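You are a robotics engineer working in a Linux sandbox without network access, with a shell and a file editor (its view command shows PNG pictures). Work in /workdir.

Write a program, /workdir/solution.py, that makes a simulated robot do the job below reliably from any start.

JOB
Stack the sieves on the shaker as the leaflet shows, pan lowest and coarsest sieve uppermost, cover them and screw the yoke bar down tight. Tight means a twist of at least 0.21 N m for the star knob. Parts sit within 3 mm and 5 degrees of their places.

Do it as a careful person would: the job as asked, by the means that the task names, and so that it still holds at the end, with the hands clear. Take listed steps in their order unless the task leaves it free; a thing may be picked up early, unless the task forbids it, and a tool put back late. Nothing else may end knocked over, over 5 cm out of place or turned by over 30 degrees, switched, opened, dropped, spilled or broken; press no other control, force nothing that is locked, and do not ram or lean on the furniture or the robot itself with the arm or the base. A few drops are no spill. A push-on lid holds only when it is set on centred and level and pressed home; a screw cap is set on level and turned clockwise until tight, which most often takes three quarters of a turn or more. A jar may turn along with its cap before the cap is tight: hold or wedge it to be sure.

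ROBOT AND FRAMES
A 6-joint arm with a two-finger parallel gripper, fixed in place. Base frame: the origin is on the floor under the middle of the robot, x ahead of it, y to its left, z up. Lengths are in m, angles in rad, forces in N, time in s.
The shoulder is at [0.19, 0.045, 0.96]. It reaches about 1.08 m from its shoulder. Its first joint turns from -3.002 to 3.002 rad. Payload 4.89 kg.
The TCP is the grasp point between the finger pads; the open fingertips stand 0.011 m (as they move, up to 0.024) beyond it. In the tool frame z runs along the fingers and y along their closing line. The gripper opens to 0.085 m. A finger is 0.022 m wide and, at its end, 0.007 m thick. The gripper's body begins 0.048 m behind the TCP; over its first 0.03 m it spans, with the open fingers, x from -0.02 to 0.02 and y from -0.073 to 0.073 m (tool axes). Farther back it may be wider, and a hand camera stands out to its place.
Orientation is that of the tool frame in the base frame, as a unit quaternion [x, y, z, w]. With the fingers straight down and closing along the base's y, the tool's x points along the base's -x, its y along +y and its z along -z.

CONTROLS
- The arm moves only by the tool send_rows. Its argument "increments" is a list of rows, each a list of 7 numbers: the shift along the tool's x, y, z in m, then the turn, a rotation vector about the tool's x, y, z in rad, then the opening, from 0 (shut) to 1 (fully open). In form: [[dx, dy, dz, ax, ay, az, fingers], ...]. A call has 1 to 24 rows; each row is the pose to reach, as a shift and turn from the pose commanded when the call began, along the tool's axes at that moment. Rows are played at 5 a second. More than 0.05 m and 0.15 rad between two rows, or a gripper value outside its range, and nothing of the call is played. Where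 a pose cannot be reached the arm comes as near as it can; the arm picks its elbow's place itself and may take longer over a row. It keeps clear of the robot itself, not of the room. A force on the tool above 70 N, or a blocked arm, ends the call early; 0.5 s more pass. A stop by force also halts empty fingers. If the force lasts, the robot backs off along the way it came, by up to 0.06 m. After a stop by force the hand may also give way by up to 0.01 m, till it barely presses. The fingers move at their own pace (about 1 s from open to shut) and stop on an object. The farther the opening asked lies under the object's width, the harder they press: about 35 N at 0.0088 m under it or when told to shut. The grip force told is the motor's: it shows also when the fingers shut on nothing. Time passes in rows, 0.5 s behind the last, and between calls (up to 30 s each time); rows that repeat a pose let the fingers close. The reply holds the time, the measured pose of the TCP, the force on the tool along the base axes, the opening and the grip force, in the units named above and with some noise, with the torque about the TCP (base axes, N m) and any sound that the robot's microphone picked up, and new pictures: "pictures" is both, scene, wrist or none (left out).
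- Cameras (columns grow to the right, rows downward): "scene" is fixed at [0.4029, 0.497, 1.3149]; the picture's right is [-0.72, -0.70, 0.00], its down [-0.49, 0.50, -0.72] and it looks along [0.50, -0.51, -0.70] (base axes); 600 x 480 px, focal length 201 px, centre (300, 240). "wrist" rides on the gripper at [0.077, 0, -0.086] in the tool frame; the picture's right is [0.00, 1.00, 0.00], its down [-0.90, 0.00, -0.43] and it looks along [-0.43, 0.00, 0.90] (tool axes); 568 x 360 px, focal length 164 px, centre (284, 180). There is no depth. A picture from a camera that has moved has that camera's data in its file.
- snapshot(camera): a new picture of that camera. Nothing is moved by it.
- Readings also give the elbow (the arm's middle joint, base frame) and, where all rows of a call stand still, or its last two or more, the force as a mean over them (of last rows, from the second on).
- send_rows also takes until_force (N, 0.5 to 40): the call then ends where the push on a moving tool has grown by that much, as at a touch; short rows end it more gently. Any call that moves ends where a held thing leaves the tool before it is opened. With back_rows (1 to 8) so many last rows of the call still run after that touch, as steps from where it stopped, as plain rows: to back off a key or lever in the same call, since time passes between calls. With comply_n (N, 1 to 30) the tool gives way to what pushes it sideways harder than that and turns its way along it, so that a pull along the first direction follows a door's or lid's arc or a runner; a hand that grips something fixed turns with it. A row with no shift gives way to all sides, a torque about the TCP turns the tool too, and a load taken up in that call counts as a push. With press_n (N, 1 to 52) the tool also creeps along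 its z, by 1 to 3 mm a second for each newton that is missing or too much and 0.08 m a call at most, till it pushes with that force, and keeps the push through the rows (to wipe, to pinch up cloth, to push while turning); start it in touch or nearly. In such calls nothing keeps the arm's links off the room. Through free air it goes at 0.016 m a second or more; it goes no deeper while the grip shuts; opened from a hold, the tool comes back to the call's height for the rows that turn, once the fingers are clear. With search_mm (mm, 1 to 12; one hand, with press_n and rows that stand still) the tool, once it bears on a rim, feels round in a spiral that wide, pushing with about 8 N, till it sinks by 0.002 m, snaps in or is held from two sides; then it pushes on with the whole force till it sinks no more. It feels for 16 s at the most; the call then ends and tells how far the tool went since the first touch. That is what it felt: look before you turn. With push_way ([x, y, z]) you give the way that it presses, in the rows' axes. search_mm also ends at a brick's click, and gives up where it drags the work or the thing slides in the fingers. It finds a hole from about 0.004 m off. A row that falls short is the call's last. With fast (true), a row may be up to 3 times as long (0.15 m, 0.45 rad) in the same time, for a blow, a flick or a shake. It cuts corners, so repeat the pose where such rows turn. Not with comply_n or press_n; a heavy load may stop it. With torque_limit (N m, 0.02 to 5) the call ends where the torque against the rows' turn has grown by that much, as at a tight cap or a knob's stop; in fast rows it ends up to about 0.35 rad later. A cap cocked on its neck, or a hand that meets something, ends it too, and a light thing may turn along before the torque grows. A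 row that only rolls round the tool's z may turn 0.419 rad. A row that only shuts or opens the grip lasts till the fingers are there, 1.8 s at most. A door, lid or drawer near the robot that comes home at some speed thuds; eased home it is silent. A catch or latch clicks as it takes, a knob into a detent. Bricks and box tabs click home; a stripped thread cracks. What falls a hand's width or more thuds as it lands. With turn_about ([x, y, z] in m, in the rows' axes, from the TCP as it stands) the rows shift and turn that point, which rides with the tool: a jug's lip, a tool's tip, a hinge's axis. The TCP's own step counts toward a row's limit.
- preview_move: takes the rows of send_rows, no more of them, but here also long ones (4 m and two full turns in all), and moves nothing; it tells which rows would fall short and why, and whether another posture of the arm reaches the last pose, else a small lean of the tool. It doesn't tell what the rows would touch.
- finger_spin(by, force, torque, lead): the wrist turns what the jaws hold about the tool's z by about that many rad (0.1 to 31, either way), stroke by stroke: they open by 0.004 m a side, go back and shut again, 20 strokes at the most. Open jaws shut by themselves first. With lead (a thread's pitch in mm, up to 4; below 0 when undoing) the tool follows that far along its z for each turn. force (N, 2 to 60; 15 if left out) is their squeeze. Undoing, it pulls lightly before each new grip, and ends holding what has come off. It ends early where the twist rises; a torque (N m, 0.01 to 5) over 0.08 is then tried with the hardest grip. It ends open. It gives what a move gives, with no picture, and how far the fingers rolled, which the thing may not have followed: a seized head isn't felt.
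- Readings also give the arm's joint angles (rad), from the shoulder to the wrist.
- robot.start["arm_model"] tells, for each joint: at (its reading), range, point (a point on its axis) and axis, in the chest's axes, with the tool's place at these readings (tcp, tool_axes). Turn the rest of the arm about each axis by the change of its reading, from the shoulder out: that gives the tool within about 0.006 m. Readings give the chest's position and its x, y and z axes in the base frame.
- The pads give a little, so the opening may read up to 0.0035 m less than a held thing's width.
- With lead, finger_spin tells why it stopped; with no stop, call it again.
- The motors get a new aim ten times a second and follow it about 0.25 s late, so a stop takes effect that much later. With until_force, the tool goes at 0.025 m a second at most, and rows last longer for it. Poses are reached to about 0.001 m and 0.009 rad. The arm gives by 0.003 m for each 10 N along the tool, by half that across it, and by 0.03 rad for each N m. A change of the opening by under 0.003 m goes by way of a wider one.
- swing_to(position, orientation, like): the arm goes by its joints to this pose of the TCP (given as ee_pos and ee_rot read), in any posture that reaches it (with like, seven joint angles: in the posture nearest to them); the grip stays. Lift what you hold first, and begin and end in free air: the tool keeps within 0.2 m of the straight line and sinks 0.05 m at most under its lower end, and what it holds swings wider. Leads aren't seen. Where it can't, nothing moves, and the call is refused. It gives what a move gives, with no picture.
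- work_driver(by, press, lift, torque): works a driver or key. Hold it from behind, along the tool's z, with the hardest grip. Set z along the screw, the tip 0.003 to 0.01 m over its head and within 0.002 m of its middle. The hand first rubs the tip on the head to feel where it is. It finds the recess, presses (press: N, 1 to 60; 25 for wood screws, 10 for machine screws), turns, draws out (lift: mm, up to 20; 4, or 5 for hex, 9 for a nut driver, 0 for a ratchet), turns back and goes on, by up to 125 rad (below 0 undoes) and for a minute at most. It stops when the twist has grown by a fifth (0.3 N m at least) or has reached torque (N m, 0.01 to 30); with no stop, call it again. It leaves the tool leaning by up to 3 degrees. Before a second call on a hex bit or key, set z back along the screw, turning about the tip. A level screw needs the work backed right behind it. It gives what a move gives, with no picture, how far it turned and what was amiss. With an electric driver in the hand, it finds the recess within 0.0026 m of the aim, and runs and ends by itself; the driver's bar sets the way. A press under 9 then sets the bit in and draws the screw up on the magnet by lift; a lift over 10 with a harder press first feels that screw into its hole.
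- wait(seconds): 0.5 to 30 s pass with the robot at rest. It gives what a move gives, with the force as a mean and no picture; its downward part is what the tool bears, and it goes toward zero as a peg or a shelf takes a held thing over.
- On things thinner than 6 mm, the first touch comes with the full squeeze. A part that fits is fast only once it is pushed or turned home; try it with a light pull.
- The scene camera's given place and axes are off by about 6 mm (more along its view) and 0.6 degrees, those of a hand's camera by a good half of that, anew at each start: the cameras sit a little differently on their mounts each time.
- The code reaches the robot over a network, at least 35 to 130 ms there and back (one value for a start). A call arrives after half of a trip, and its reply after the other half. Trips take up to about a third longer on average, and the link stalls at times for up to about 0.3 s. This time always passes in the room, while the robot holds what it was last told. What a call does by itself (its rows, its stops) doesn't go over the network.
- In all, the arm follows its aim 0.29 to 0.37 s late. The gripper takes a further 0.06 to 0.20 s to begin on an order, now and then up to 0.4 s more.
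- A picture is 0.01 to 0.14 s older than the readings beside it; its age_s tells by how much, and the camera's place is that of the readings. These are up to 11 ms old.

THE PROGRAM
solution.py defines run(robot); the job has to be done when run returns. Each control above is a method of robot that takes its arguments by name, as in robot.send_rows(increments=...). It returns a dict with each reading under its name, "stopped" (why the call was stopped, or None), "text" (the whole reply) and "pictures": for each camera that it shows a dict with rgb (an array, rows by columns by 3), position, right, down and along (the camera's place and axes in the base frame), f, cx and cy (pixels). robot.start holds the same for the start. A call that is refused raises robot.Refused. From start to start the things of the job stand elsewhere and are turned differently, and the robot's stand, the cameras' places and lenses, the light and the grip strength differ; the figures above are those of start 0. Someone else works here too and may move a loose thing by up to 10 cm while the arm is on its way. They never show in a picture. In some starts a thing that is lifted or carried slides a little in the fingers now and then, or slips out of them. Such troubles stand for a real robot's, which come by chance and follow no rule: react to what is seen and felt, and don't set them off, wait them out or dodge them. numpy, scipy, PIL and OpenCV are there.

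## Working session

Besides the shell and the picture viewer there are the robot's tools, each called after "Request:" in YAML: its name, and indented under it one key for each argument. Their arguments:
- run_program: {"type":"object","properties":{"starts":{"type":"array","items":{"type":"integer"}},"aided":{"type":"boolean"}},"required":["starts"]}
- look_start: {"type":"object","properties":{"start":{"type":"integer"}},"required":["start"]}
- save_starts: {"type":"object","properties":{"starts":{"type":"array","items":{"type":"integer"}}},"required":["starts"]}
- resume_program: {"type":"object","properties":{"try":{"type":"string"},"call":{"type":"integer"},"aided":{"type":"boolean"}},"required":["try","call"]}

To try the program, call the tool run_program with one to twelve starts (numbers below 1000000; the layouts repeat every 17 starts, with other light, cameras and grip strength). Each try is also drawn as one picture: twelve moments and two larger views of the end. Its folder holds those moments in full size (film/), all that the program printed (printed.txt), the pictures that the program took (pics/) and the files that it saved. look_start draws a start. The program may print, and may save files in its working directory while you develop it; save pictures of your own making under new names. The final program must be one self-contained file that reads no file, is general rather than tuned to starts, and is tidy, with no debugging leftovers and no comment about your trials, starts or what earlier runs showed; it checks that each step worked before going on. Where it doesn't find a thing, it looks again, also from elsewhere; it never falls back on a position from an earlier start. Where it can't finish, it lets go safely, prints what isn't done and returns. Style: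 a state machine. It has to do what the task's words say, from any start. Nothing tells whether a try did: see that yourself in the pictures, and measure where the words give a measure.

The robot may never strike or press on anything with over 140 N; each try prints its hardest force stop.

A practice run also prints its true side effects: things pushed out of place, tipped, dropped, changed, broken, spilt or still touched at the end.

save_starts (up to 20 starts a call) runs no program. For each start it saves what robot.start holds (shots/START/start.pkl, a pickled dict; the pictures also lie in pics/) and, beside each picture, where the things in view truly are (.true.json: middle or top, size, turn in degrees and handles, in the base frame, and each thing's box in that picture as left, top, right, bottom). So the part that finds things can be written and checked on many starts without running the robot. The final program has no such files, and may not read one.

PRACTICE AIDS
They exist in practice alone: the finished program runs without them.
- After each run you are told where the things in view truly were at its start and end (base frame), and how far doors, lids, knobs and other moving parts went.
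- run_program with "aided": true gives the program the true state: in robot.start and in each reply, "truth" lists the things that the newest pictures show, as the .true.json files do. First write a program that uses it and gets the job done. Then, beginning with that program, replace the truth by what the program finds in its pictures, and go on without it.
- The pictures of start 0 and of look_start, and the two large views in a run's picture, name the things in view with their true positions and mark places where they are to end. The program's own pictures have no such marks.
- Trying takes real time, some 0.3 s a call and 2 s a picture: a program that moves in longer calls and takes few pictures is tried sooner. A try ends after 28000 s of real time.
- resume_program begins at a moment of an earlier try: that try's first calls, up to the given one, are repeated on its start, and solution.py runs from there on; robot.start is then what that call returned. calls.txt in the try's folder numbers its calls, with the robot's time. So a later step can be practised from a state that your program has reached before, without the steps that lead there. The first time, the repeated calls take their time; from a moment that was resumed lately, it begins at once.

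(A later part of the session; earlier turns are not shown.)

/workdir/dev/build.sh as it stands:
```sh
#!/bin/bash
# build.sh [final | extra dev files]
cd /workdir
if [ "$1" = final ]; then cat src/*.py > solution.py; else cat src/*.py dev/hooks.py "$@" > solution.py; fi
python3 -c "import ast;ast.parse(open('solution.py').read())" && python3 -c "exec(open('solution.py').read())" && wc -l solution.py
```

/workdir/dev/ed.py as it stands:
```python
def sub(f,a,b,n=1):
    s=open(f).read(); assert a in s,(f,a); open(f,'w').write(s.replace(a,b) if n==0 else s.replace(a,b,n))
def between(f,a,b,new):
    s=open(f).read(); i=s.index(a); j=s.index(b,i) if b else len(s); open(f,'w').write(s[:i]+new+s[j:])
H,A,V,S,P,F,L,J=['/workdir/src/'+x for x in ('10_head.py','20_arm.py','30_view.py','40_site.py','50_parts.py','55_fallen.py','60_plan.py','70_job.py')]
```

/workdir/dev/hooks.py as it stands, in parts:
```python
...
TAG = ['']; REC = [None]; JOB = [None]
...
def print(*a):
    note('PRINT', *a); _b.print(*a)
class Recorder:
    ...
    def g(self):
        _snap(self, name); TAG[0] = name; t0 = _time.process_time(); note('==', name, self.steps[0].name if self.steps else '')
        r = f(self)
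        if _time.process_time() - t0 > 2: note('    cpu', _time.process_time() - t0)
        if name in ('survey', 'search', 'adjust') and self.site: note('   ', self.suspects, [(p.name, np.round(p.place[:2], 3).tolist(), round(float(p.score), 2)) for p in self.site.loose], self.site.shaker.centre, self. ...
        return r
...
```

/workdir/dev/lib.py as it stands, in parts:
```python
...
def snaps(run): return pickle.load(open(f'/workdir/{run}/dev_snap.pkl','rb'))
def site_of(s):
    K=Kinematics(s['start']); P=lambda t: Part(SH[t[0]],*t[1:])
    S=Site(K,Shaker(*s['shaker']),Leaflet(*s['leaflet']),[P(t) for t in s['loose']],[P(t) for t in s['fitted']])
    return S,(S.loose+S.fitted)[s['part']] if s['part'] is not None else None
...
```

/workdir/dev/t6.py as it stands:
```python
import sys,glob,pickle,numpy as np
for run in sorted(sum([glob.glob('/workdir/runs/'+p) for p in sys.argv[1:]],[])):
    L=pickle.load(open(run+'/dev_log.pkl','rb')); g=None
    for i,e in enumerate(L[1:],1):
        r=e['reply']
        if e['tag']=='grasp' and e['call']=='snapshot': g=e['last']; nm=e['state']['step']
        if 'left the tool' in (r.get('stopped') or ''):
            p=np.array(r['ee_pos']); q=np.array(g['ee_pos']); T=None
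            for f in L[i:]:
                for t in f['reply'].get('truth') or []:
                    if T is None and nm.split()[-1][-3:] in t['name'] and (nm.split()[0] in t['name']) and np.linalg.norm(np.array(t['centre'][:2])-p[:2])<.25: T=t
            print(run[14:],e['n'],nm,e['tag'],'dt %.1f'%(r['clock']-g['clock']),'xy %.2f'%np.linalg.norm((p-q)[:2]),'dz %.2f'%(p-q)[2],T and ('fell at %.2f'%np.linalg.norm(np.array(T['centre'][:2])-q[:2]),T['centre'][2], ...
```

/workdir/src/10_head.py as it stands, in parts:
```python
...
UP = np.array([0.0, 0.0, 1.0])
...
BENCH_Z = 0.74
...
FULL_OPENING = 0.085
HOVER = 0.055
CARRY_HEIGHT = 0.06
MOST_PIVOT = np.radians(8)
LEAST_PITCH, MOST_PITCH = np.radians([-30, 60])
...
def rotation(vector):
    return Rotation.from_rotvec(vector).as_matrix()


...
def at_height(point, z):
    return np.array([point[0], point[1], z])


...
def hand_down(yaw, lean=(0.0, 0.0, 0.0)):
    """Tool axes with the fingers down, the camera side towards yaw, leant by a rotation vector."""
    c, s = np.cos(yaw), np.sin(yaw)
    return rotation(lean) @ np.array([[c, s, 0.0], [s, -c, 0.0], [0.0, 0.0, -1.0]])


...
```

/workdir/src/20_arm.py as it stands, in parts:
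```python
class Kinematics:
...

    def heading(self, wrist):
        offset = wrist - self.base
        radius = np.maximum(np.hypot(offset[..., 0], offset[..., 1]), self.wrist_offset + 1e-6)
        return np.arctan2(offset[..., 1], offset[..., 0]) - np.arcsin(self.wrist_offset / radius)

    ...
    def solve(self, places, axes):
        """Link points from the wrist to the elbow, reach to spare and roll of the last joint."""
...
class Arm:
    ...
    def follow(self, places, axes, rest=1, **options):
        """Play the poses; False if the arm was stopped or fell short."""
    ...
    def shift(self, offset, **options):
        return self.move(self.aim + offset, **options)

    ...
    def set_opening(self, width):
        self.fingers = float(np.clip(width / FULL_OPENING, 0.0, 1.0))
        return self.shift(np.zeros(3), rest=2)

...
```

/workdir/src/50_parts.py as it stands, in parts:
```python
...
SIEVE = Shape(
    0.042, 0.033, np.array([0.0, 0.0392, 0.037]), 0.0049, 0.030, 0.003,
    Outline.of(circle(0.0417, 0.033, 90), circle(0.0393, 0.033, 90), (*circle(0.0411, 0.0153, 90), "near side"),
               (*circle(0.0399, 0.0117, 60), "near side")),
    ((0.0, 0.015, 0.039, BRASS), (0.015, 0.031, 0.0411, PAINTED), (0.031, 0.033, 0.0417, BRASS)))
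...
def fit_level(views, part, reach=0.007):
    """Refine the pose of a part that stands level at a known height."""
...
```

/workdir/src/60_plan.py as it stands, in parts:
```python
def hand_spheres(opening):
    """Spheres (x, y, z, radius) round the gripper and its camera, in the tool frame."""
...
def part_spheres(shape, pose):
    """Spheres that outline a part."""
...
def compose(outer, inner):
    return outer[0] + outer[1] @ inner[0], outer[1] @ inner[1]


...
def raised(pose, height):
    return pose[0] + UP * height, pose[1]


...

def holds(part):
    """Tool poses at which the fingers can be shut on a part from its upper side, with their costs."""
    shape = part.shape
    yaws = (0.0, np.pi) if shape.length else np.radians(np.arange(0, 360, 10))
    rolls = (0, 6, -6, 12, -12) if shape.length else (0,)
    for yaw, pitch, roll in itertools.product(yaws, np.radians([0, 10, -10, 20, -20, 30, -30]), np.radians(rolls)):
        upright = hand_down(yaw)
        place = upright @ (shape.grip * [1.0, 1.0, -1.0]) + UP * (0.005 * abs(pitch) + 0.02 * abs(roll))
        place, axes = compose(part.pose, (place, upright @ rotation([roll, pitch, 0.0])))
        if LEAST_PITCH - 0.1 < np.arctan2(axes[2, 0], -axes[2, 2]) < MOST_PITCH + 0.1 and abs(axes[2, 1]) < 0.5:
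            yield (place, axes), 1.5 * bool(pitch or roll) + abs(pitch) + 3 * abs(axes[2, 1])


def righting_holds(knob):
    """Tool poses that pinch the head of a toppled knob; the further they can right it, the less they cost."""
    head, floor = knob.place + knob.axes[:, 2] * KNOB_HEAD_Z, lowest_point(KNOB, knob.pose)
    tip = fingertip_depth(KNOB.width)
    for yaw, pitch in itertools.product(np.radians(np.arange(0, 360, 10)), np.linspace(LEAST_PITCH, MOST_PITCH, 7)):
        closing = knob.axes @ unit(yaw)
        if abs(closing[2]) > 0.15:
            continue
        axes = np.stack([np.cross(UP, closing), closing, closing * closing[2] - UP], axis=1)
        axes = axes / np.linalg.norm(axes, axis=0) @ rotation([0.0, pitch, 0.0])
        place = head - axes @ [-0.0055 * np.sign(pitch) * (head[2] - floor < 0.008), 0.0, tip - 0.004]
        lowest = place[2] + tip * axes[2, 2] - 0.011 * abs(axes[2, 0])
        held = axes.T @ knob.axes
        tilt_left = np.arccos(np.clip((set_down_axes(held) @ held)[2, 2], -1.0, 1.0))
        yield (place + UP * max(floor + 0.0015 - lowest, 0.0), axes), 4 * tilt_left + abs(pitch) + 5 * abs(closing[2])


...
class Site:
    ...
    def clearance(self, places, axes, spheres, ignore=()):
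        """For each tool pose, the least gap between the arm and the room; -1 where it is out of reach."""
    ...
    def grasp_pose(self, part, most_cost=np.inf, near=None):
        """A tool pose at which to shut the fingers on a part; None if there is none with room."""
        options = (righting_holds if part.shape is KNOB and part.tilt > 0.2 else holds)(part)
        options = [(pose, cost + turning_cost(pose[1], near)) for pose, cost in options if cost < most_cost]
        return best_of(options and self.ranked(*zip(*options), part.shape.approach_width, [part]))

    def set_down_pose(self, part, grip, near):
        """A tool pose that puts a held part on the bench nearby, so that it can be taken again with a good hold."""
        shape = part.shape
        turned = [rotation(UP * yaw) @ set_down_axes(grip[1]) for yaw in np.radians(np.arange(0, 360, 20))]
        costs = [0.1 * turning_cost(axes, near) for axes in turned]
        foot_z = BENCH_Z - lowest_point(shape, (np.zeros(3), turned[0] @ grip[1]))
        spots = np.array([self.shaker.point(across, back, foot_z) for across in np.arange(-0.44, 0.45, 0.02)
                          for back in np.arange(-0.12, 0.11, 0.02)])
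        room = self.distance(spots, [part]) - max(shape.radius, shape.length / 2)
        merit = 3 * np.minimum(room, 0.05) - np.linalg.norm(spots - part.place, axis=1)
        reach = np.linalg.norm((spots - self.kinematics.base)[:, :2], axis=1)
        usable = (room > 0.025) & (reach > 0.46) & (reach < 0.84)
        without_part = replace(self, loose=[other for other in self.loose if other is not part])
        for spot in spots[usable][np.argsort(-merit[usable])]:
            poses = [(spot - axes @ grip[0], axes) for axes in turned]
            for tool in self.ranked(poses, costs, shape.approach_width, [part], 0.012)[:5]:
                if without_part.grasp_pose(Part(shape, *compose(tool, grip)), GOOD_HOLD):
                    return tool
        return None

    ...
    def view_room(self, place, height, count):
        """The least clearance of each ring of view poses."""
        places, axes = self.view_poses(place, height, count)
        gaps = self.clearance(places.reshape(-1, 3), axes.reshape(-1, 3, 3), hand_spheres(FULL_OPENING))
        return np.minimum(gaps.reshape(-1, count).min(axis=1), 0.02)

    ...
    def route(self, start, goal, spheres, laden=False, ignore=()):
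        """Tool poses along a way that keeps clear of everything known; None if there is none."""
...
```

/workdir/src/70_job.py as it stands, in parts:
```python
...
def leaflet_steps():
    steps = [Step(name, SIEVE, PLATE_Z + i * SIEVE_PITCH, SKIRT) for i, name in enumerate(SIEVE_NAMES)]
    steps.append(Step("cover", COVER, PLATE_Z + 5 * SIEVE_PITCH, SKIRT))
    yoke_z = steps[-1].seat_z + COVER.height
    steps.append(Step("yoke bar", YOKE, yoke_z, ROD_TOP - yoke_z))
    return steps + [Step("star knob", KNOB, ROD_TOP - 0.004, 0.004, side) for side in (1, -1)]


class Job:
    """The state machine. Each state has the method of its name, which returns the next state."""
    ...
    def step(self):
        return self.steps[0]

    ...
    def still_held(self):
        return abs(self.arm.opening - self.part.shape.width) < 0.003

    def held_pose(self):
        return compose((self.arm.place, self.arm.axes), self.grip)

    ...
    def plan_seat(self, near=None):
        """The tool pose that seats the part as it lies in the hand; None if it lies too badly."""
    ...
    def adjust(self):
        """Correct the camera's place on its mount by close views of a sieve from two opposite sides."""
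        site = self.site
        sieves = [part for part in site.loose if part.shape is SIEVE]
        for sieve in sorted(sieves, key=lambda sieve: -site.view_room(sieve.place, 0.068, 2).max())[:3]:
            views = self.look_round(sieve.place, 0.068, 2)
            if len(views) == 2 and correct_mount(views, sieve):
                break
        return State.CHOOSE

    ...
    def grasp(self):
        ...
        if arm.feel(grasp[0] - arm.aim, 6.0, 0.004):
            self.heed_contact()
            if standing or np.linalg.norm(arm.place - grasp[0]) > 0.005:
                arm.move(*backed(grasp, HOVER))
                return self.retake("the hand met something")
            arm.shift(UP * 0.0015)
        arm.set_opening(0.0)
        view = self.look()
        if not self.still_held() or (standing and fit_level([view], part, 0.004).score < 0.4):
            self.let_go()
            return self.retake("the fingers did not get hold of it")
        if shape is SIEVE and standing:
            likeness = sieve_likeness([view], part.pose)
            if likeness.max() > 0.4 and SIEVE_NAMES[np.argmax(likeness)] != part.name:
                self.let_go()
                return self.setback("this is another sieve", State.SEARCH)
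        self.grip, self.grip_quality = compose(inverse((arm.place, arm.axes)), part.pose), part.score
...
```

```bash
cd /workdir && cut -c1-230 runs/024_start27/dev_log.txt | sed -n 1,62p; echo; cut -c1-230 runs/024_start27/dev_log.txt | grep -n -A14 "slipped" | head -30
```

```text
   0 t=   0.0 == survey pan
  22 t=  43.4     cpu 20.134
  22 t=  43.4     [] [('', [0.941, 0.061], 0.96), ('', [0.711, 0.367], 0.82), ('', [0.537, 0.491], 0.78), ('pan', [1.043, -0.115], 0.59), ('grit sieve', [0.457, 0.409], 0.45), ('sand sieve', [0.589, 0.067], 0.32), ('gravel sieve',
  22 t=  43.4 == adjust pan
  30 t=  78.7     fit 2 q 0.553 [1.0430 -0.1160 0.7400] moved(tool) [0.0001 -0.0013 0.0000] rot [0.0, 0.0, 0.0] truth catch pan d=[-0.0020 -0.0000 -0.0005] tilt 0
  30 t=  78.7     fit 3 q 0.580 [1.0453 -0.1164 0.7376] moved(tool) [-0.0023 -0.0004 0.0024] rot [0.0, 0.0, 0.0] truth catch pan d=[0.0003 -0.0004 -0.0029] tilt 0
  30 t=  78.7     fit 2 q 0.528 [1.0457 -0.1169 0.7400] moved(tool) [0.0026 0.0021 0.0000] rot [0.0, 0.0, 0.0] truth catch pan d=[0.0007 -0.0009 -0.0005] tilt 0
  30 t=  78.7     fit 3 q 0.966 [1.0455 -0.1166 0.7383] moved(tool) [-0.0002 -0.0003 0.0017] rot [0.0, 0.0, 0.0] truth catch pan d=[0.0005 -0.0006 -0.0022] tilt 0
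  30 t=  78.7     [] [('', [0.941, 0.061], 0.96), ('', [0.711, 0.367], 0.82), ('', [0.537, 0.491], 0.78), ('pan', [1.043, -0.115], 0.59), ('grit sieve', [0.457, 0.409], 0.45), ('sand sieve', [0.589, 0.067], 0.32), ('gravel sieve',
  30 t=  78.7 == choose pan
  30 t=  78.7 == approach pan
  34 t=  87.1     fit 2 q 0.659 [1.0436 -0.1161 0.7400] moved(tool) [-0.0019 -0.0010 0.0011] rot [0.0, 0.0, 0.0] truth catch pan d=[-0.0014 -0.0001 -0.0005] tilt 0
  34 t=  87.1 == grasp pan
  38 t=  93.3     fit 2 q 0.307 [1.0465 -0.1174 0.7400] moved(tool) [-0.0027 -0.0008 0.0016] rot [0.0, 0.0, 0.0] truth catch pan d=[-0.0045 -0.0004 -0.0005] tilt 1
  40 t=  96.8 PRINT pan: the fingers did not get hold of it
  40 t=  96.8 == approach pan
  43 t=  99.9     fit 2 q 0.727 [1.0497 -0.1173 0.7400] moved(tool) [-0.0015 0.0001 0.0008] rot [0.0, 0.0, 0.0] truth catch pan d=[-0.0013 -0.0003 -0.0005] tilt 0
  43 t=  99.9 == grasp pan
  47 t= 106.1     fit 2 q 0.307 [1.0532 -0.1184 0.7400] moved(tool) [-0.0030 -0.0010 0.0017] rot [0.0, 0.0, 0.0] truth catch pan d=[-0.0048 -0.0004 -0.0015] tilt 2
  49 t= 109.5 PRINT pan: the fingers did not get hold of it
  49 t= 109.5 == approach pan
  52 t= 112.6     fit 2 q 0.706 [1.0564 -0.1174 0.7400] moved(tool) [-0.0014 -0.0009 0.0008] rot [0.0, 0.0, 0.0] truth catch pan d=[-0.0006 -0.0004 -0.0005] tilt 0
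  52 t= 112.6 == grasp pan
  56 t= 118.9     fit 2 q 0.340 [1.0594 -0.1174 0.7400] moved(tool) [-0.0026 -0.0005 0.0015] rot [0.0, 0.0, 0.0] truth catch pan d=[-0.0046 -0.0014 -0.0005] tilt 1
  58 t= 122.3 PRINT pan: the fingers did not get hold of it
  58 t= 122.3 == approach pan
  61 t= 124.6     fit 2 q 0.704 [1.0624 -0.1160 0.7400] moved(tool) [-0.0013 -0.0004 0.0007] rot [0.0, 0.0, 0.0] truth catch pan d=[-0.0006 0.0000 -0.0005] tilt 0
  61 t= 124.6 == grasp pan
  65 t= 130.9     fit 2 q 0.333 [1.0656 -0.1161 0.7400] moved(tool) [-0.0027 -0.0007 0.0016] rot [0.0, 0.0, 0.0] truth catch pan d=[-0.0034 -0.0011 -0.0005] tilt 1
  67 t= 134.3 PRINT pan: the fingers did not get hold of it
  67 t= 134.3 == approach pan
  70 t= 136.6     fit 2 q 0.712 [1.0687 -0.1150 0.7400] moved(tool) [-0.0013 -0.0007 0.0008] rot [0.0, 0.0, 0.0] truth catch pan d=[-0.0003 0.0000 -0.0005] tilt 0
  70 t= 136.6 == grasp pan
  74 t= 142.9     fit 2 q 0.293 [1.0719 -0.1154 0.7400] moved(tool) [-0.0026 -0.0010 0.0015] rot [0.0, 0.0, 0.0] truth catch pan d=[-0.0041 -0.0014 -0.0005] tilt 1
  76 t= 146.3 PRINT pan: the fingers did not get hold of it
  76 t= 146.3 == approach pan
  79 t= 148.6     fit 2 q 0.698 [1.0752 -0.1139 0.7400] moved(tool) [-0.0015 -0.0003 0.0009] rot [0.0, 0.0, 0.0] truth catch pan d=[-0.0008 0.0001 -0.0005] tilt 0
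  79 t= 148.6 == grasp pan
  83 t= 155.0     fit 2 q 0.275 [1.0788 -0.1142 0.7400] moved(tool) [-0.0031 -0.0009 0.0018] rot [0.0, 0.0, 0.0] truth catch pan d=[-0.0042 -0.0012 -0.0015] tilt 2
  85 t= 158.5 PRINT pan: the fingers did not get hold of it
  85 t= 158.5 == approach pan
  88 t= 161.6     fit 2 q 0.715 [1.0821 -0.1131 0.7400] moved(tool) [-0.0013 -0.0010 0.0008] rot [0.0, 0.0, 0.0] truth catch pan d=[-0.0009 -0.0011 -0.0005] tilt 0
  88 t= 161.6 == grasp pan
  92 t= 167.8     fit 2 q 0.301 [1.0866 -0.1133 0.7400] moved(tool) [-0.0036 -0.0018 0.0021] rot [0.0, 0.0, 0.0] truth catch pan d=[-0.0024 -0.0023 -0.0015] tilt 2
  94 t= 171.2 PRINT pan: the fingers did not get hold of it
  94 t= 171.2 == approach pan
  97 t= 173.5     fit 2 q 0.651 [1.0878 -0.1112 0.7400] moved(tool) [-0.0024 -0.0003 0.0014] rot [0.0, 0.0, 0.0] truth catch pan d=[-0.0012 -0.0002 -0.0005] tilt 0
  97 t= 173.5 == grasp pan
 101 t= 179.8     fit 2 q 0.634 [1.0929 -0.1085 0.7400] moved(tool) [-0.0049 0.0008 0.0028] rot [0.0, 0.0, 0.0] truth catch pan d=[-0.0011 -0.0005 -0.0005] tilt 1
 104 t= 184.6     send_rows {} stopped: stopped in row 1: the held thing left the tool; the commanded pose is now the measured one sound: None [1.0542 -0.0730 0.8388] 0.000 [0.2, -0.6, 0.2] [-0.01, -0.01, -0.01] 
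 104 t= 184.6 PRINT pan: it slipped out of the fingers
 104 t= 184.6 == approach pan
 107 t= 186.8     fit 2 q 0.712 [1.0743 -0.1071 0.7400] moved(tool) [-0.0024 -0.0001 0.0014] rot [0.0, 0.0, 0.0] truth catch pan d=[-0.0007 -0.0011 -0.0005] tilt 0
 107 t= 186.8 == grasp pan
 111 t= 193.0     fit 2 q 0.338 [1.0771 -0.1064 0.7400] moved(tool) [-0.0024 -0.0004 0.0014] rot [0.0, 0.0, 0.0] truth catch pan d=[-0.0049 -0.0024 -0.0005] tilt 1
 113 t= 196.7 PRINT pan: the fingers did not get hold of it
 113 t= 196.7 == approach pan
 116 t= 198.9     fit 2 q 0.647 [1.0807 -0.1048 0.7400] moved(tool) [-0.0018 -0.0006 0.0010] rot [0.0, 0.0, 0.0] truth catch pan d=[-0.0013 -0.0008 -0.0005] tilt 0
 116 t= 198.9 == grasp pan
 120 t= 205.2     fit 2 q 0.390 [1.0854 -0.1043 0.7400] moved(tool) [-0.0040 -0.0012 0.0023] rot [0.0, 0.0, 0.0] truth catch pan d=[-0.0026 -0.0033 -0.0005] tilt 2
 122 t= 208.9 PRINT pan: the fingers did not get hold of it
 122 t= 208.9 == approach pan

51: 104 t= 184.6 PRINT pan: it slipped out of the fingers
52- 104 t= 184.6 == approach pan
53- 107 t= 186.8     fit 2 q 0.712 [1.0743 -0.1071 0.7400] moved(tool) [-0.0024 -0.0001 0.0014] rot [0.0, 0.0, 0.0] truth catch pan d=[-0.0007 -0.0011 -0.0005] tilt 0
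54- 107 t= 186.8 == grasp pan
55- 111 t= 193.0     fit 2 q 0.338 [1.0771 -0.1064 0.7400] moved(tool) [-0.0024 -0.0004 0.0014] rot [0.0, 0.0, 0.0] truth catch pan d=[-0.0049 -0.0024 -0.0005] tilt 1
56- 113 t= 196.7 PRINT pan: the fingers did not get hold of it
57- 113 t= 196.7 == approach pan
58- 116 t= 198.9     fit 2 q 0.647 [1.0807 -0.1048 0.7400] moved(tool) [-0.0018 -0.0006 0.0010] rot [0.0, 0.0, 0.0] truth catch pan d=[-0.0013 -0.0008 -0.0005] tilt 0
59- 116 t= 198.9 == grasp pan
60- 120 t= 205.2     fit 2 q 0.390 [1.0854 -0.1043 0.7400] moved(tool) [-0.0040 -0.0012 0.0023] rot [0.0, 0.0, 0.0] truth catch pan d=[-0.0026 -0.0033 -0.0005] tilt 2
61- 122 t= 208.9 PRINT pan: the fingers did not get hold of it
62- 122 t= 208.9 == approach pan
63- 125 t= 211.2     fit 2 q 0.692 [1.0868 -0.1018 0.7400] moved(tool) [-0.0026 -0.0001 0.0015] rot [0.0, 0.0, 0.0] truth catch pan d=[-0.0012 -0.0008 -0.0005] tilt 0
64- 125 t= 211.2 == grasp pan
65- 129 t= 217.4     fit 2 q 0.287 [1.0898 -0.1019 0.7400] moved(tool) [-0.0024 -0.0011 0.0014] rot [0.0, 0.0, 0.0] truth catch pan d=[-0.0042 -0.0019 -0.0005] tilt 1
```

```bash
cd /workdir && cut -c1-230 runs/024_start34/dev_log.txt | grep -B6 -A3 "met something"; cut -c1-200 runs/024_start34/dev_log.txt | grep -B2 "did not get"
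```

```text
 146 t= 305.0     fit 2 q 0.844 [0.6714 0.0324 0.8690] moved(tool) [-0.0010 0.0004 -0.0000] rot [0.0, 0.0, 0.0] truth grit sieve d=[0.0004 -0.0006 0.0005] tilt 0
 146 t= 305.0 == choose gravel sieve
 146 t= 305.0 == approach gravel sieve
 150 t= 314.5     fit 2 q 0.905 [0.8697 -0.3799 0.7400] moved(tool) [-0.0011 -0.0009 -0.0000] rot [0.0, 0.0, 0.0] truth gravel sieve d=[0.0007 -0.0009 -0.0005] tilt 0
 150 t= 314.5 == grasp gravel sieve
 152 t= 318.1     send_rows {'until_force': 6.0} stopped: stopped in row 7: touch sound: None [0.8692 -0.3414 0.7964] 0.030 [0.0, 0.2, 1.2] [0.0, 0.0, 0.03] 
 153 t= 319.2 PRINT gravel sieve: the hand met something
 153 t= 319.2 == approach gravel sieve
 156 t= 321.6     fit 2 q 0.867 [0.8630 -0.3224 0.7400] moved(tool) [-0.0008 0.0004 0.0000] rot [0.0, 0.0, 0.0] truth gravel sieve d=[0.0010 -0.0004 -0.0005] tilt 0
 159 t= 325.5     fit 2 q 0.941 [0.8632 -0.3223 0.7400] moved(tool) [-0.0009 -0.0011 0.0000] rot [0.0, 0.0, 0.0] truth gravel sieve d=[0.0012 -0.0003 -0.0005] tilt 0
  34 t=  85.2 == grasp pan
  38 t=  91.5     fit 2 q 0.351 [1.0110 -0.2618 0.7400] moved(tool) [-0.0035 -0.0009 0.0013] rot [0.0, 0.0, 0.0] truth catch pan d=[-0.0020 -0.0018 -0.0005] tilt 1
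  40 t=  94.9 PRINT pan: the fingers did not get hold of it
--
  43 t=  98.6 == grasp pan
  47 t= 104.8     fit 2 q 0.336 [1.0161 -0.2615 0.7400] moved(tool) [-0.0035 -0.0002 0.0020] rot [0.0, 0.0, 0.0] truth catch pan d=[-0.0029 0.0005 -0.0005] tilt 1
  49 t= 108.2 PRINT pan: the fingers did not get hold of it
--
  52 t= 110.7 == grasp pan
  56 t= 116.9     fit 2 q 0.367 [1.0218 -0.2600 0.7400] moved(tool) [-0.0018 0.0028 0.0010] rot [0.0, 0.0, 0.0] truth catch pan d=[-0.0052 0.0030 -0.0005] tilt 1
  58 t= 120.5 PRINT pan: the fingers did not get hold of it
```

```bash
cd /workdir && cat > /tmp/e.py <<'E'
exec(open('/workdir/dev/ed.py').read())
between(L,'def holds(part):','def righting_holds','''def holds(part):
    """Tool poses at which the fingers can be shut on a part from its upper side, with their costs."""
    shape = part.shape
    yaws = (0.0, np.pi) if shape.length else np.radians(np.arange(0, 360, 10))
    rolls = np.radians((0, 6, -6, 12, -12) if shape.length else (0,))
    for yaw, pitch, roll in itertools.product(yaws, np.radians(np.arange(-30, 51, 10)), rolls):
        upright, axes = hand_down(yaw), hand_down(yaw) @ rotation([roll, pitch, 0.0])
        place = upright @ (shape.grip * [1.0, 1.0, -1.0]) - at_height(PINCH_DEPTH * axes[:, 2], 0.0)
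        place, axes = compose(part.pose, (place + UP * (0.005 * min(abs(pitch), 0.5) + 0.02 * abs(roll)), axes))
        if LEAST_PITCH - 0.1 < np.arctan2(axes[2, 0], -axes[2, 2]) < MOST_PITCH + 0.1 and abs(axes[2, 1]) < 0.5:
            yield (place, axes), 1.5 * bool(pitch or roll) + abs(pitch) + 2 * (pitch > 0.6) + 3 * abs(axes[2, 1])


''')
sub(H,'HOVER = 0.055\n','PINCH_DEPTH = 0.014\nHOVER = 0.055\n')
sub(J,'fit_level([view], part, 0.004).score < 0.4)','fit_level([view], part).score < 0.4)')
sub(J,'''        sieves = [part for part in site.loose if part.shape is SIEVE]
        for sieve in sorted(sieves, key=lambda sieve: -site.view_room(sieve.place, 0.068, 2).max())[:3]:
''','''        sieves = sorted((part for part in site.loose if part.shape is SIEVE), key=lambda sieve: (
            -site.view_room(sieve.place, 0.068, 2).max(), abs(self.arm.kinematics.radius(sieve.place) - 0.65)))
        for sieve in sieves[:3]:
''')
sub(L,'reach = np.linalg.norm((spots - self.kinematics.base)[:, :2], axis=1)','reach = self.kinematics.radius(spots)')
sub(A,'''    def heading(self, wrist):
        offset = wrist - self.base
        radius = np.maximum(np.hypot(offset[..., 0], offset[..., 1]), self.wrist_offset + 1e-6)
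''','''    def radius(self, places):
        """How far places lie from the axis of the first joint."""
        return np.linalg.norm((places - self.base)[..., :2], axis=-1)

    def heading(self, wrist):
        offset, radius = wrist - self.base, np.maximum(self.radius(wrist), self.wrist_offset + 1e-6)
''')
E
python3 /tmp/e.py
cat > dev/t7.py <<'E'
exec(open('/workdir/dev/lib.py').read())
S=snaps('runs/024_start27')
s=[s for s in S if s['state']=='approach'][0]
site,part=site_of(s); p0=part.place.copy(); d=at_height(p0-site.kinematics.base,0); d/=np.linalg.norm(d)
for k in np.arange(-.1,.13,.02):
    part.place=p0+d*k; g=site.grasp_pose(part)
    print(round(k,2),round(site.kinematics.radius(part.place),3),g and (np.degrees(np.arctan2(g[1][2,0],-g[1][2,2])).round(),site.kinematics.solve(g[0][None],g[1][None])[1:]))
E
python3 dev/t7.py
cat > dev/x_drop.py <<'E'
# dev only: practice drops late in the carry
import random as _random
_rng = _random.Random(_time.time()); _dropped = set(); P_DROP = 0.4
_travel = Job.travel
def _travel2(self, goal):
    key = len(self.steps)
    if TAG[0] != 'carry' or key in _dropped: return _travel(self, goal)
    _dropped.add(key)
    if _rng.random() > P_DROP: return _travel(self, goal)
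    arm = self.arm
    spheres = np.vstack([hand_spheres(max(arm.opening, arm.fingers * FULL_OPENING)), part_spheres(self.part.shape, self.grip)])
    way = self.site.route(arm.pose, goal, spheres, True, [self.part])
    if way is None: return False
    k = max(1, len(way[0]) - _rng.randint(0, 11))
    if not arm.follow(way[0][:k], way[1][:k]) and not self.still_held(): return False
    at = self.held_pose()[0]
    print('PRACTICE DROP', self.step.name, 'at', np.round((at - self.site.shaker.centre) @ self.site.shaker.axes - UP * BENCH_Z, 3))
    arm.set_opening(self.part.shape.approach_width); arm.shift(UP * 0.02); arm.set_opening(0.0)
    return False
Job.travel = _travel2
E
dev/build.sh dev/x_drop.py
```

```text
-0.1 0.89 (np.float64(0.0), (array([0.0522]), array([-0.5794])))
-0.08 0.91 (np.float64(0.0), (array([0.0478]), array([-1.1178])))
-0.06 0.93 (np.float64(0.0), (array([0.0343]), array([-1.6611])))
-0.04 0.95 (np.float64(0.0), (array([0.0142]), array([-1.6578])))
-0.02 0.97 (np.float64(-20.0), (array([0.0428]), array([-0.2229])))
0.0 0.99 (np.float64(-30.0), (array([0.0483]), array([-0.0376])))
0.02 1.01 (np.float64(-30.0), (array([0.04]), array([-0.3903])))
0.04 1.03 (np.float64(-30.0), (array([0.0197]), array([-0.3872])))
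0.06 1.05 (np.float64(40.0), (array([0.0195]), array([-2.9184])))
0.08 1.07 None
0.1 1.09 None
0.12 1.11 None
1993 solution.py
```

Request:
run_program:
  starts: [27,34,1,2,3,4,5,6]
  aided: true

```text
start 27: the program ran to its end; ended at 1203 s after 384 calls; force stops 0; side effects: none; picture: runs/025_start27/film.png
truly, at the start (base frame, m): catch pan middle [1.045, -0.116, 0.757], turned -109.0 degrees; dust sieve middle [0.675, 0.534, 0.757], turned -56.0 degrees; sand sieve middle [0.585, 0.064, 0.757], turned 9.0 degrees; grit sieve middle [0.457, 0.409, 0.757], turned -139.0 degrees; gravel sieve middle [0.768, -0.031, 0.757], turned 70.0 degrees; sieve cover middle [0.503, 0.259, 0.755], turned 91.0 degrees; yoke bar middle [0.943, 0.061, 0.748], turned 147.0 degrees; star knob middle [0.712, 0.368, 0.749], turned -21.0 degrees; star knob middle [0.537, 0.492, 0.749], turned 18.0 degrees
truly, at the end (base frame, m): catch pan middle [0.742, 0.175, 0.81], turned -151.0 degrees; dust sieve middle [0.742, 0.175, 0.835], turned -166.0 degrees; sand sieve middle [0.741, 0.175, 0.86], turned -45.0 degrees; grit sieve middle [0.741, 0.175, 0.885], turned 119.0 degrees; gravel sieve middle [0.741, 0.175, 0.91], turned 9.0 degrees; sieve cover middle [0.742, 0.174, 0.934], turned 52.0 degrees; yoke bar middle [0.741, 0.176, 0.958], turned 134.0 degrees; star knob middle [0.785, 0.132, 0.975], turned -78.0 degrees; star knob middle [0.697, 0.219, 0.975], turned -24.0 degrees; leaflet middle [0.939, 0.371, 0.873], turned -53.0 degrees
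pan: the hand leans too much to fit it
PRACTICE DROP dust sieve at [-0.    -0.001  0.147]
dust sieve: it slipped out of the fingers
PRACTICE DROP sand sieve at [0.    0.    0.273]
sand sieve: it slipped out of the fingers
sand sieve: it does not sit in its place
sand sieve: the hand met something
gravel sieve: it slipped out of the fingers
cover: not seen
cover: it slipped out of the fingers
star knob: the hand leans too much to fit it

start 34: the program ran to its end; ended at 997 s after 289 calls; force stops 0; side effects: none; picture: runs/025_start34/film.png
truly, at the start (base frame, m): catch pan middle [1.007, -0.261, 0.757], turned -133.0 degrees; dust sieve middle [0.507, 0.257, 0.757], turned -138.0 degrees; sand sieve middle [0.621, -0.176, 0.757], turned -120.0 degrees; grit sieve middle [0.572, 0.362, 0.757], turned -165.0 degrees; gravel sieve middle [0.869, -0.379, 0.757], turned -61.0 degrees; sieve cover middle [0.539, -0.06, 0.755], turned -42.0 degrees; yoke bar middle [0.796, -0.15, 0.748], turned 73.0 degrees; star knob middle [0.471, 0.165, 0.749], turned -11.0 degrees; star knob middle [0.357, 0.161, 0.749], turned 127.0 degrees
truly, at the end (base frame, m): catch pan middle [0.67, 0.034, 0.81], turned -161.0 degrees; dust sieve middle [0.67, 0.033, 0.835], turned 138.0 degrees; sand sieve middle [0.67, 0.033, 0.86], turned -170.0 degrees; grit sieve middle [0.67, 0.032, 0.885], turned 103.0 degrees; gravel sieve middle [0.67, 0.032, 0.91], turned -98.0 degrees; sieve cover middle [0.671, 0.033, 0.934], turned -91.0 degrees; yoke bar middle [0.67, 0.033, 0.958], turned 135.0 degrees; star knob middle [0.714, -0.01, 0.975], turned -39.0 degrees; star knob middle [0.626, 0.078, 0.975], turned 101.0 degrees; leaflet middle [0.887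, 0.129, 0.873], turned -45.0 degrees
pan: the hand leans too much to fit it
PRACTICE DROP cover at [ 0.    -0.015  0.208]
cover: it slipped out of the fingers
cover: it does not sit in its place

start 1: the program ran to its end; ended at 818 s after 335 calls; force stops 0; side effects: none; picture: runs/025_start1/film.png
truly, at the start (base frame, m): catch pan middle [0.85, -0.13, 0.757], turned -96.0 degrees; dust sieve middle [0.473, 0.332, 0.757], turned -41.0 degrees; sand sieve middle [0.945, 0.036, 0.757], turned 54.0 degrees; grit sieve middle [0.304, 0.262, 0.757], turned -104.0 degrees; gravel sieve middle [0.581, 0.021, 0.757], turned -52.0 degrees; sieve cover middle [0.426, 0.204, 0.755], turned -121.0 degrees; yoke bar middle [0.744, 0.044, 0.748], turned 40.0 degrees; star knob middle [0.345, 0.357, 0.749], turned 25.0 degrees; star knob middle [0.38, 0.525, 0.749], turned -45.0 degrees
truly, at the end (base frame, m): catch pan middle [0.704, 0.28, 0.789], turned -134.0 degrees; dust sieve middle [0.473, 0.332, 0.757], turned -41.0 degrees; sand sieve middle [0.945, 0.036, 0.757], turned 54.0 degrees; grit sieve middle [0.304, 0.262, 0.757], turned -104.0 degrees; gravel sieve middle [0.581, 0.021, 0.757], turned -52.0 degrees; sieve cover middle [0.426, 0.204, 0.755], turned -121.0 degrees; yoke bar middle [0.744, 0.044, 0.748], turned 40.0 degrees; star knob middle [0.345, 0.357, 0.749], turned 25.0 degrees; star knob middle [0.38, 0.525, 0.749], turned -45.0 degrees; leaflet middle [0.74, 0.397, 0.873], turned -32.0 degrees
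PRACTICE DROP pan at [0.001 0.    0.169]
pan: it slipped out of the fingers
pan: it does not sit in its place
pan: it is not where it was
pan: there is no room to take hold of it
pan: there is no room to take hold of it
pan: there is no room to take hold of it
pan: there is no room to take hold of it
pan: there is no room to take hold of it
pan: there is no room to take hold of it
pan: there is no room to take hold of it
pan: there is no room to take hold of it
pan: there is no room to take hold of it
pan: there is no room to take hold of it
pan: there is no room to take hold of it
pan: there is no room to take hold of it
Cannot go on: there is no room to take hold of it
Not done: fit the pan, fit the dust sieve, fit the sand sieve, fit the grit sieve, fit the gravel sieve, fit the cover, fit the yoke bar, fit the star knob, fit the star knob

start 2: the program ran to its end; ended at 1114 s after 473 calls; force stops 0; side effects: none; picture: runs/025_start2/film.png
truly, at the start (base frame, m): catch pan middle [0.743, -0.264, 0.757], turned -56.0 degrees; dust sieve middle [0.622, 0.295, 0.757], turned 105.0 degrees; sand sieve middle [0.865, -0.049, 0.757], turned 39.0 degrees; grit sieve middle [0.398, 0.374, 0.757], turned -59.0 degrees; gravel sieve middle [0.682, -0.139, 0.757], turned -133.0 degrees; sieve cover middle [0.535, -0.063, 0.755], turned 25.0 degrees; yoke bar middle [0.952, -0.156, 0.748], turned -124.0 degrees; star knob middle [0.526, 0.201, 0.749], turned 24.0 degrees; star knob middle [0.484, 0.292, 0.749], turned -5.0 degrees
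truly, at the end (base frame, m): catch pan middle [0.635, 0.069, 0.81], turned -74.0 degrees; dust sieve middle [0.739, 0.165, 0.757], turned 67.0 degrees; sand sieve middle [0.865, -0.049, 0.757], turned 39.0 degrees; grit sieve middle [0.398, 0.374, 0.757], turned -59.0 degrees; gravel sieve middle [0.682, -0.139, 0.757], turned -133.0 degrees; sieve cover middle [0.535, -0.063, 0.755], turned 25.0 degrees; yoke bar middle [0.952, -0.156, 0.748], turned -124.0 degrees; star knob middle [0.526, 0.201, 0.749], turned 24.0 degrees; star knob middle [0.484, 0.292, 0.749], turned -5.0 degrees; leaflet middle [0.857, 0.311, 0.873], turned -47.0 degrees
PRACTICE DROP dust sieve at [0.    0.001 0.169]
dust sieve: it slipped out of the fingers
dust sieve: it does not sit in its place
dust sieve: it is not where it was
dust sieve: this is another sieve
dust sieve: this is another sieve
dust sieve: this is another sieve
dust sieve: this is another sieve
dust sieve: this is another sieve
dust sieve: this is another sieve
dust sieve: this is another sieve
dust sieve: this is another sieve
dust sieve: this is another sieve
dust sieve: this is another sieve
dust sieve: this is another sieve
dust sieve: this is another sieve
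Cannot go on: this is another sieve
Not done: fit the dust sieve, fit the sand sieve, fit the grit sieve, fit the gravel sieve, fit the cover, fit the yoke bar, fit the star knob, fit the star knob

start 3: the program ran to its end; ended at 1289 s after 527 calls; force stops 0; side effects: none; picture: runs/025_start3/film.png
truly, at the start (base frame, m): catch pan middle [0.887, -0.302, 0.757], turned 2.0 degrees; dust sieve middle [0.354, 0.224, 0.757], turned 50.0 degrees; sand sieve middle [0.772, -0.111, 0.757], turned 170.0 degrees; grit sieve middle [0.416, 0.346, 0.757], turned 110.0 degrees; gravel sieve middle [0.606, -0.042, 0.757], turned 67.0 degrees; sieve cover middle [0.471, 0.073, 0.755], turned 62.0 degrees; yoke bar middle [0.817, 0.151, 0.748], turned -51.0 degrees; star knob middle [0.591, 0.321, 0.749], turned -80.0 degrees; star knob middle [0.514, 0.381, 0.749], turned -108.0 degrees
truly, at the end (base frame, m): catch pan middle [0.67, 0.105, 0.81], turned -38.0 degrees; dust sieve middle [0.67, 0.105, 0.835], turned -26.0 degrees; sand sieve middle [0.777, 0.237, 0.765], turned 146.0 degrees; grit sieve middle [0.416, 0.346, 0.757], turned 110.0 degrees; gravel sieve middle [0.606, -0.042, 0.757], turned 67.0 degrees; sieve cover middle [0.471, 0.073, 0.755], turned 62.0 degrees; yoke bar middle [0.817, 0.15, 0.748], turned -51.0 degrees; star knob middle [0.591, 0.321, 0.749], turned -80.0 degrees; star knob middle [0.514, 0.381, 0.749], turned -108.0 degrees; leaflet middle [0.893, 0.322, 0.873], turned -43.0 degrees
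PRACTICE DROP sand sieve at [0.001 0.001 0.241]
sand sieve: it slipped out of the fingers
sand sieve: it does not sit in its place
sand sieve: it is not where it was
sand sieve: there is no room to take hold of it
sand sieve: there is no room to take hold of it
sand sieve: the hand met something
sand sieve: there is no room to take hold of it
sand sieve: the hand met something
sand sieve: it is not where it was
sand sieve: there is no room to take hold of it
sand sieve: there is no room to take hold of it
sand sieve: it is not where it was
sand sieve: there is no room to take hold of it
sand sieve: there is no room to take hold of it
sand sieve: there is no room to take hold of it
Cannot go on: there is no room to take hold of it
Not done: fit the sand sieve, fit the grit sieve, fit the gravel sieve, fit the cover, fit the yoke bar, fit the star knob, fit the star knob

start 4: the program ran to its end; ended at 2357 s after 1002 calls; force stops 0; side effects: shaker nut on the floor; picture: runs/025_start4/film.png
truly, at the start (base frame, m): catch pan middle [1.031, -0.079, 0.757], turned -95.0 degrees; dust sieve middle [0.528, 0.287, 0.757], turned 158.0 degrees; sand sieve middle [0.547, -0.018, 0.757], turned 96.0 degrees; grit sieve middle [0.309, 0.259, 0.757], turned -156.0 degrees; gravel sieve middle [0.689, -0.085, 0.757], turned 112.0 degrees; sieve cover middle [0.421, 0.124, 0.755], turned 6.0 degrees; yoke bar middle [0.854, -0.082, 0.748], turned 47.0 degrees; star knob middle [0.422, 0.46, 0.749], turned 80.0 degrees; star knob middle [0.397, 0.398, 0.749], turned -26.0 degrees
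truly, at the end (base frame, m): catch pan middle [0.635, 0.141, 0.81], turned 139.0 degrees; dust sieve middle [0.635, 0.141, 0.835], turned 83.0 degrees; sand sieve middle [0.635, 0.14, 0.86], turned 27.0 degrees; grit sieve middle [0.635, 0.141, 0.885], turned 19.0 degrees; gravel sieve middle [0.634, 0.14, 0.91], turned 81.0 degrees; sieve cover middle [0.634, 0.14, 0.934], turned -13.0 degrees; yoke bar middle [0.635, 0.141, 0.958], turned -45.0 degrees; star knob middle [0.422, 0.46, 0.749], turned 80.0 degrees; leaflet middle [0.877, 0.257, 0.873], turned -54.0 degrees
pan: the hand leans too much to fit it
pan: it slipped out of the fingers
PRACTICE DROP grit sieve at [-0.002 -0.139  0.124]
grit sieve: it slipped out of the fingers
PRACTICE DROP gravel sieve at [-0.    -0.181  0.182]
gravel sieve: it slipped out of the fingers
PRACTICE DROP star knob at [ 0.062 -0.088  0.258]
star knob: it slipped out of the fingers
star knob: there is no room to take hold of it
star knob: it is not where it was
star knob: it is not where it was
star knob: it is not where it was
star knob: it is not where it was
star knob: it is not where it was
star knob: it is not where it was
star knob: it is not where it was
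star knob: it is not where it was
star knob: it is not where it was
star knob: it is not where it was
star knob: it is not where it was
star knob: it is not where it was
star knob: it is not where it was
Cannot go on: it is not where it was
Not done: fit the star knob, fit the star knob

start 5: the program ran to its end; ended at 684 s after 277 calls; force stops 0; side effects: none; picture: runs/025_start5/film.png
truly, at the start (base frame, m): catch pan middle [0.566, -0.085, 0.757], turned 139.0 degrees; dust sieve middle [0.219, 0.315, 0.757], turned -146.0 degrees; sand sieve middle [0.718, 0.103, 0.757], turned 54.0 degrees; grit sieve middle [0.353, 0.114, 0.757], turned 5.0 degrees; gravel sieve middle [0.456, -0.003, 0.757], turned 52.0 degrees; sieve cover middle [0.338, 0.442, 0.755], turned -32.0 degrees; yoke bar middle [0.796, -0.093, 0.748], turned -72.0 degrees; star knob middle [0.526, 0.346, 0.749], turned 76.0 degrees; star knob middle [0.472, 0.457, 0.749], turned -124.0 degrees
truly, at the end (base frame, m): catch pan middle [0.613, 0.265, 0.756], turned 64.0 degrees; dust sieve middle [0.219, 0.315, 0.757], turned -146.0 degrees; sand sieve middle [0.718, 0.103, 0.757], turned 54.0 degrees; grit sieve middle [0.353, 0.114, 0.757], turned 5.0 degrees; gravel sieve middle [0.456, -0.003, 0.757], turned 52.0 degrees; sieve cover middle [0.338, 0.442, 0.755], turned -32.0 degrees; yoke bar middle [0.796, -0.093, 0.748], turned -72.0 degrees; star knob middle [0.526, 0.346, 0.749], turned 76.0 degrees; star knob middle [0.472, 0.457, 0.749], turned -124.0 degrees; leaflet middle [0.804, 0.377, 0.873], turned -33.0 degrees
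PRACTICE DROP pan at [ 0.003 -0.003  0.272]
pan: it slipped out of the fingers
pan: it does not sit in its place
pan: it is not where it was
pan: the hand met something
pan: the hand met something
pan: the hand met something
pan: the hand met something
pan: the hand met something
pan: the hand met something
pan: the hand met something
pan: the hand met something
pan: the hand met something
pan: the hand met something
pan: the fingers did not get hold of it
pan: the hand met something
Cannot go on: the hand met something
Not done: fit the pan, fit the dust sieve, fit the sand sieve, fit the grit sieve, fit the gravel sieve, fit the cover, fit the yoke bar, fit the star knob, fit the star knob

start 6: the program ran to its end; ended at 2349 s after 981 calls; force stops 0; side effects: shaker nut is still touched; picture: runs/025_start6/film.png
truly, at the start (base frame, m): catch pan middle [0.802, -0.16, 0.757], turned 93.0 degrees; dust sieve middle [0.381, 0.296, 0.757], turned -27.0 degrees; sand sieve middle [0.738, -0.027, 0.757], turned 59.0 degrees; grit sieve middle [0.219, 0.341, 0.757], turned -24.0 degrees; gravel sieve middle [0.509, -0.04, 0.757], turned 75.0 degrees; sieve cover middle [0.321, 0.519, 0.755], turned -47.0 degrees; yoke bar middle [0.866, 0.032, 0.748], turned -37.0 degrees; star knob middle [0.266, 0.186, 0.749], turned 10.0 degrees; star knob middle [0.358, 0.085, 0.749], turned -69.0 degrees
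truly, at the end (base frame, m): catch pan middle [0.565, 0.14, 0.81], turned 62.0 degrees; dust sieve middle [0.564, 0.14, 0.835], turned -111.0 degrees; sand sieve middle [0.564, 0.139, 0.86], turned 66.0 degrees; grit sieve middle [0.564, 0.14, 0.885], turned -133.0 degrees; gravel sieve middle [0.564, 0.14, 0.91], turned 25.0 degrees; sieve cover middle [0.565, 0.141, 0.934], turned -117.0 degrees; yoke bar middle [0.564, 0.14, 0.958], turned -45.0 degrees; star knob middle [0.266, 0.186, 0.749], turned 10.0 degrees; leaflet middle [0.82, 0.363, 0.873], turned -53.0 degrees
PRACTICE DROP sand sieve at [0.    0.    0.195]
sand sieve: it slipped out of the fingers
sand sieve: it does not sit in its place
PRACTICE DROP star knob at [ 0.062 -0.141  0.258]
star knob: it slipped out of the fingers
star knob: it is not where it was
star knob: it is not where it was
star knob: it is not where it was
star knob: it is not where it was
star knob: it is not where it was
star knob: it is not where it was
star knob: it is not where it was
star knob: it is not where it was
star knob: it is not where it was
star knob: it is not where it was
star knob: it is not where it was
star knob: it is not where it was
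star knob: it is not where it was
star knob: it is not where it was
Cannot go on: it is not where it was
Not done: fit the star knob, fit the star knob
```

```bash
cd /workdir && python3 dev/t6.py '02[0245]*' | cut -c1-110
```

```text
020_start11 50 dust sieve carry dt 6.5 xy 0.00 dz 0.27 ('fell at 0.04', 0.757, 0)
020_start11 82 sand sieve grasp dt 2.6 xy 0.00 dz 0.05 ('fell at 0.04', 0.757, 0)
020_start11 169 yoke bar carry dt 11.2 xy 0.33 dz 0.26 ('fell at 0.34', 0.748, 0)
020_start12 147 yoke bar carry dt 10.3 xy 0.42 dz 0.25 ('fell at 0.41', 0.748, 0)
022_start0 40 pan set_down dt 4.5 xy 0.13 dz 0.06 ('fell at 0.03', 0.757, 0)
022_start0 88 pan set_down dt 4.2 xy 0.09 dz 0.06 ('fell at 0.04', 0.757, 0)
022_start0 124 pan carry dt 5.3 xy 0.01 dz 0.21 ('fell at 0.08', 0.757, 0)
022_start0 217 gravel sieve carry dt 4.6 xy 0.16 dz 0.06 ('fell at 0.02', 0.757, 0)
022_start0 249 cover carry dt 4.9 xy 0.03 dz 0.17 ('fell at 0.04', 0.755, 0)
022_start0 334 star knob grasp dt 2.5 xy 0.00 dz 0.06 ('fell at 0.07', 0.749, 180)
022_start12 79 sand sieve grasp dt 4.8 xy 0.00 dz 0.06 ('fell at 0.00', 0.757, 0)
022_start12 109 grit sieve grasp dt 2.4 xy 0.00 dz 0.06 ('fell at 0.04', 0.757, 0)
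022_start12 158 cover carry dt 4.7 xy 0.15 dz 0.06 ('fell at 0.04', 0.756, 0)
022_start19 183 star knob carry dt 9.9 xy 0.28 dz 0.21 ('fell at 0.27', 0.749, 0)
022_start2 40 pan carry dt 5.0 xy 0.00 dz 0.19 ('fell at 0.03', 0.757, 0)
022_start22 58 dust sieve grasp dt 2.5 xy 0.00 dz 0.06 ('fell at 0.04', 0.757, 0)
022_start22 88 sand sieve carry dt 5.3 xy 0.00 dz 0.23 ('fell at 0.04', 0.757, 0)
022_start5 145 cover carry dt 5.3 xy 0.20 dz 0.06 ('fell at 0.12', 0.755, 0)
022_start5 187 yoke bar grasp dt 2.7 xy 0.00 dz 0.06 ('fell at 0.00', 0.748, 0)
024_start27 104 pan grasp dt 4.8 xy 0.02 dz 0.06 ('fell at 0.03', 0.757, 0)
024_start31 40 pan carry dt 7.5 xy 0.17 dz 0.27 ('fell at 0.06', 0.757, 0)
024_start31 73 dust sieve carry dt 6.9 xy 0.05 dz 0.27 ('fell at 0.01', 0.757, 0)
024_start34 182 cover grasp dt 2.7 xy 0.00 dz 0.06 ('fell at 0.00', 0.755, 0)
025_start27 190 gravel sieve carry dt 5.8 xy 0.18 dz 0.09 ('fell at 0.16', 0.757, 0)
025_start27 266 cover carry dt 5.3 xy 0.21 dz 0.06 ('fell at 0.12', 0.755, 0)
025_start4 51 pan set_down dt 4.7 xy 0.18 dz 0.06 ('fell at 0.07', 0.757, 0)
```

```bash
cd /workdir && cat > dev/t8.py <<'E'
exec(open('/workdir/dev/lib.py').read())
import collections
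R=collections.defaultdict(list); t0=time.time()
for run in sorted(glob.glob('/workdir/runs/022_*')):
    for s in snaps(run[9:]):
        if s['state']!='carry': continue
        site,part=site_of(s); j=Job.__new__(Job); j.site,j.part,j.grip=site,part,s['grip']; j.steps=leaflet_steps()[9-s['steps']:]
        tool=j.plan_seat()
        if tool is None: continue
        goal=raised(tool,j.step.sink+(SEAT_HOVER if 'SEAT_HOVER' in globals() else .02))
        sph=np.vstack([hand_spheres(part.shape.width),part_spheres(part.shape,s['grip'])])
        way=site.route(s['aim'],goal,sph,True,[part])
        if way is None: R[j.step.name].append((9,9,9,9)); continue
        foot=way[0]+way[1]@s['grip'][0]
        R[j.step.name].append((foot[:,2].max()-foot[-1,2],len(foot),np.sum(foot[:,2]>BENCH_Z+.10),site.clearance(*way,sph,[part]).min()))
for k,v in R.items():
    v=np.array(v); print(f'{k:13s} n {len(v)} over-seat max {v[:,0].max():.3f} share>1cm {np.mean(v[:,0]>.01):.2f} rows {v[:,1].mean():.0f} high rows {v[:,2].mean():.0f} gap min {v[:,3].min():.3f} med {np.median(v[:,3]):.3f}')
print(time.time()-t0)
E
python3 dev/t8.py
```

```text
pan           n 14 over-seat max 0.192 share>1cm 1.00 rows 36 high rows 31 gap min 0.011 med 0.011
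dust sieve    n 12 over-seat max 0.167 share>1cm 1.00 rows 37 high rows 34 gap min 0.012 med 0.013
sand sieve    n 13 over-seat max 0.143 share>1cm 1.00 rows 30 high rows 28 gap min 0.012 med 0.012
grit sieve    n 12 over-seat max 0.000 share>1cm 0.00 rows 38 high rows 13 gap min 0.012 med 0.012
gravel sieve  n 13 over-seat max 0.000 share>1cm 0.00 rows 29 high rows 16 gap min 0.012 med 0.012
cover         n 15 over-seat max 0.000 share>1cm 0.00 rows 28 high rows 14 gap min 0.012 med 0.012
yoke bar      n 12 over-seat max 0.000 share>1cm 0.00 rows 43 high rows 16 gap min 0.020 med 0.020
star knob     n 24 over-seat max 0.000 share>1cm 0.00 rows 34 high rows 16 gap min 0.020 med 0.020
21.852365970611572
```

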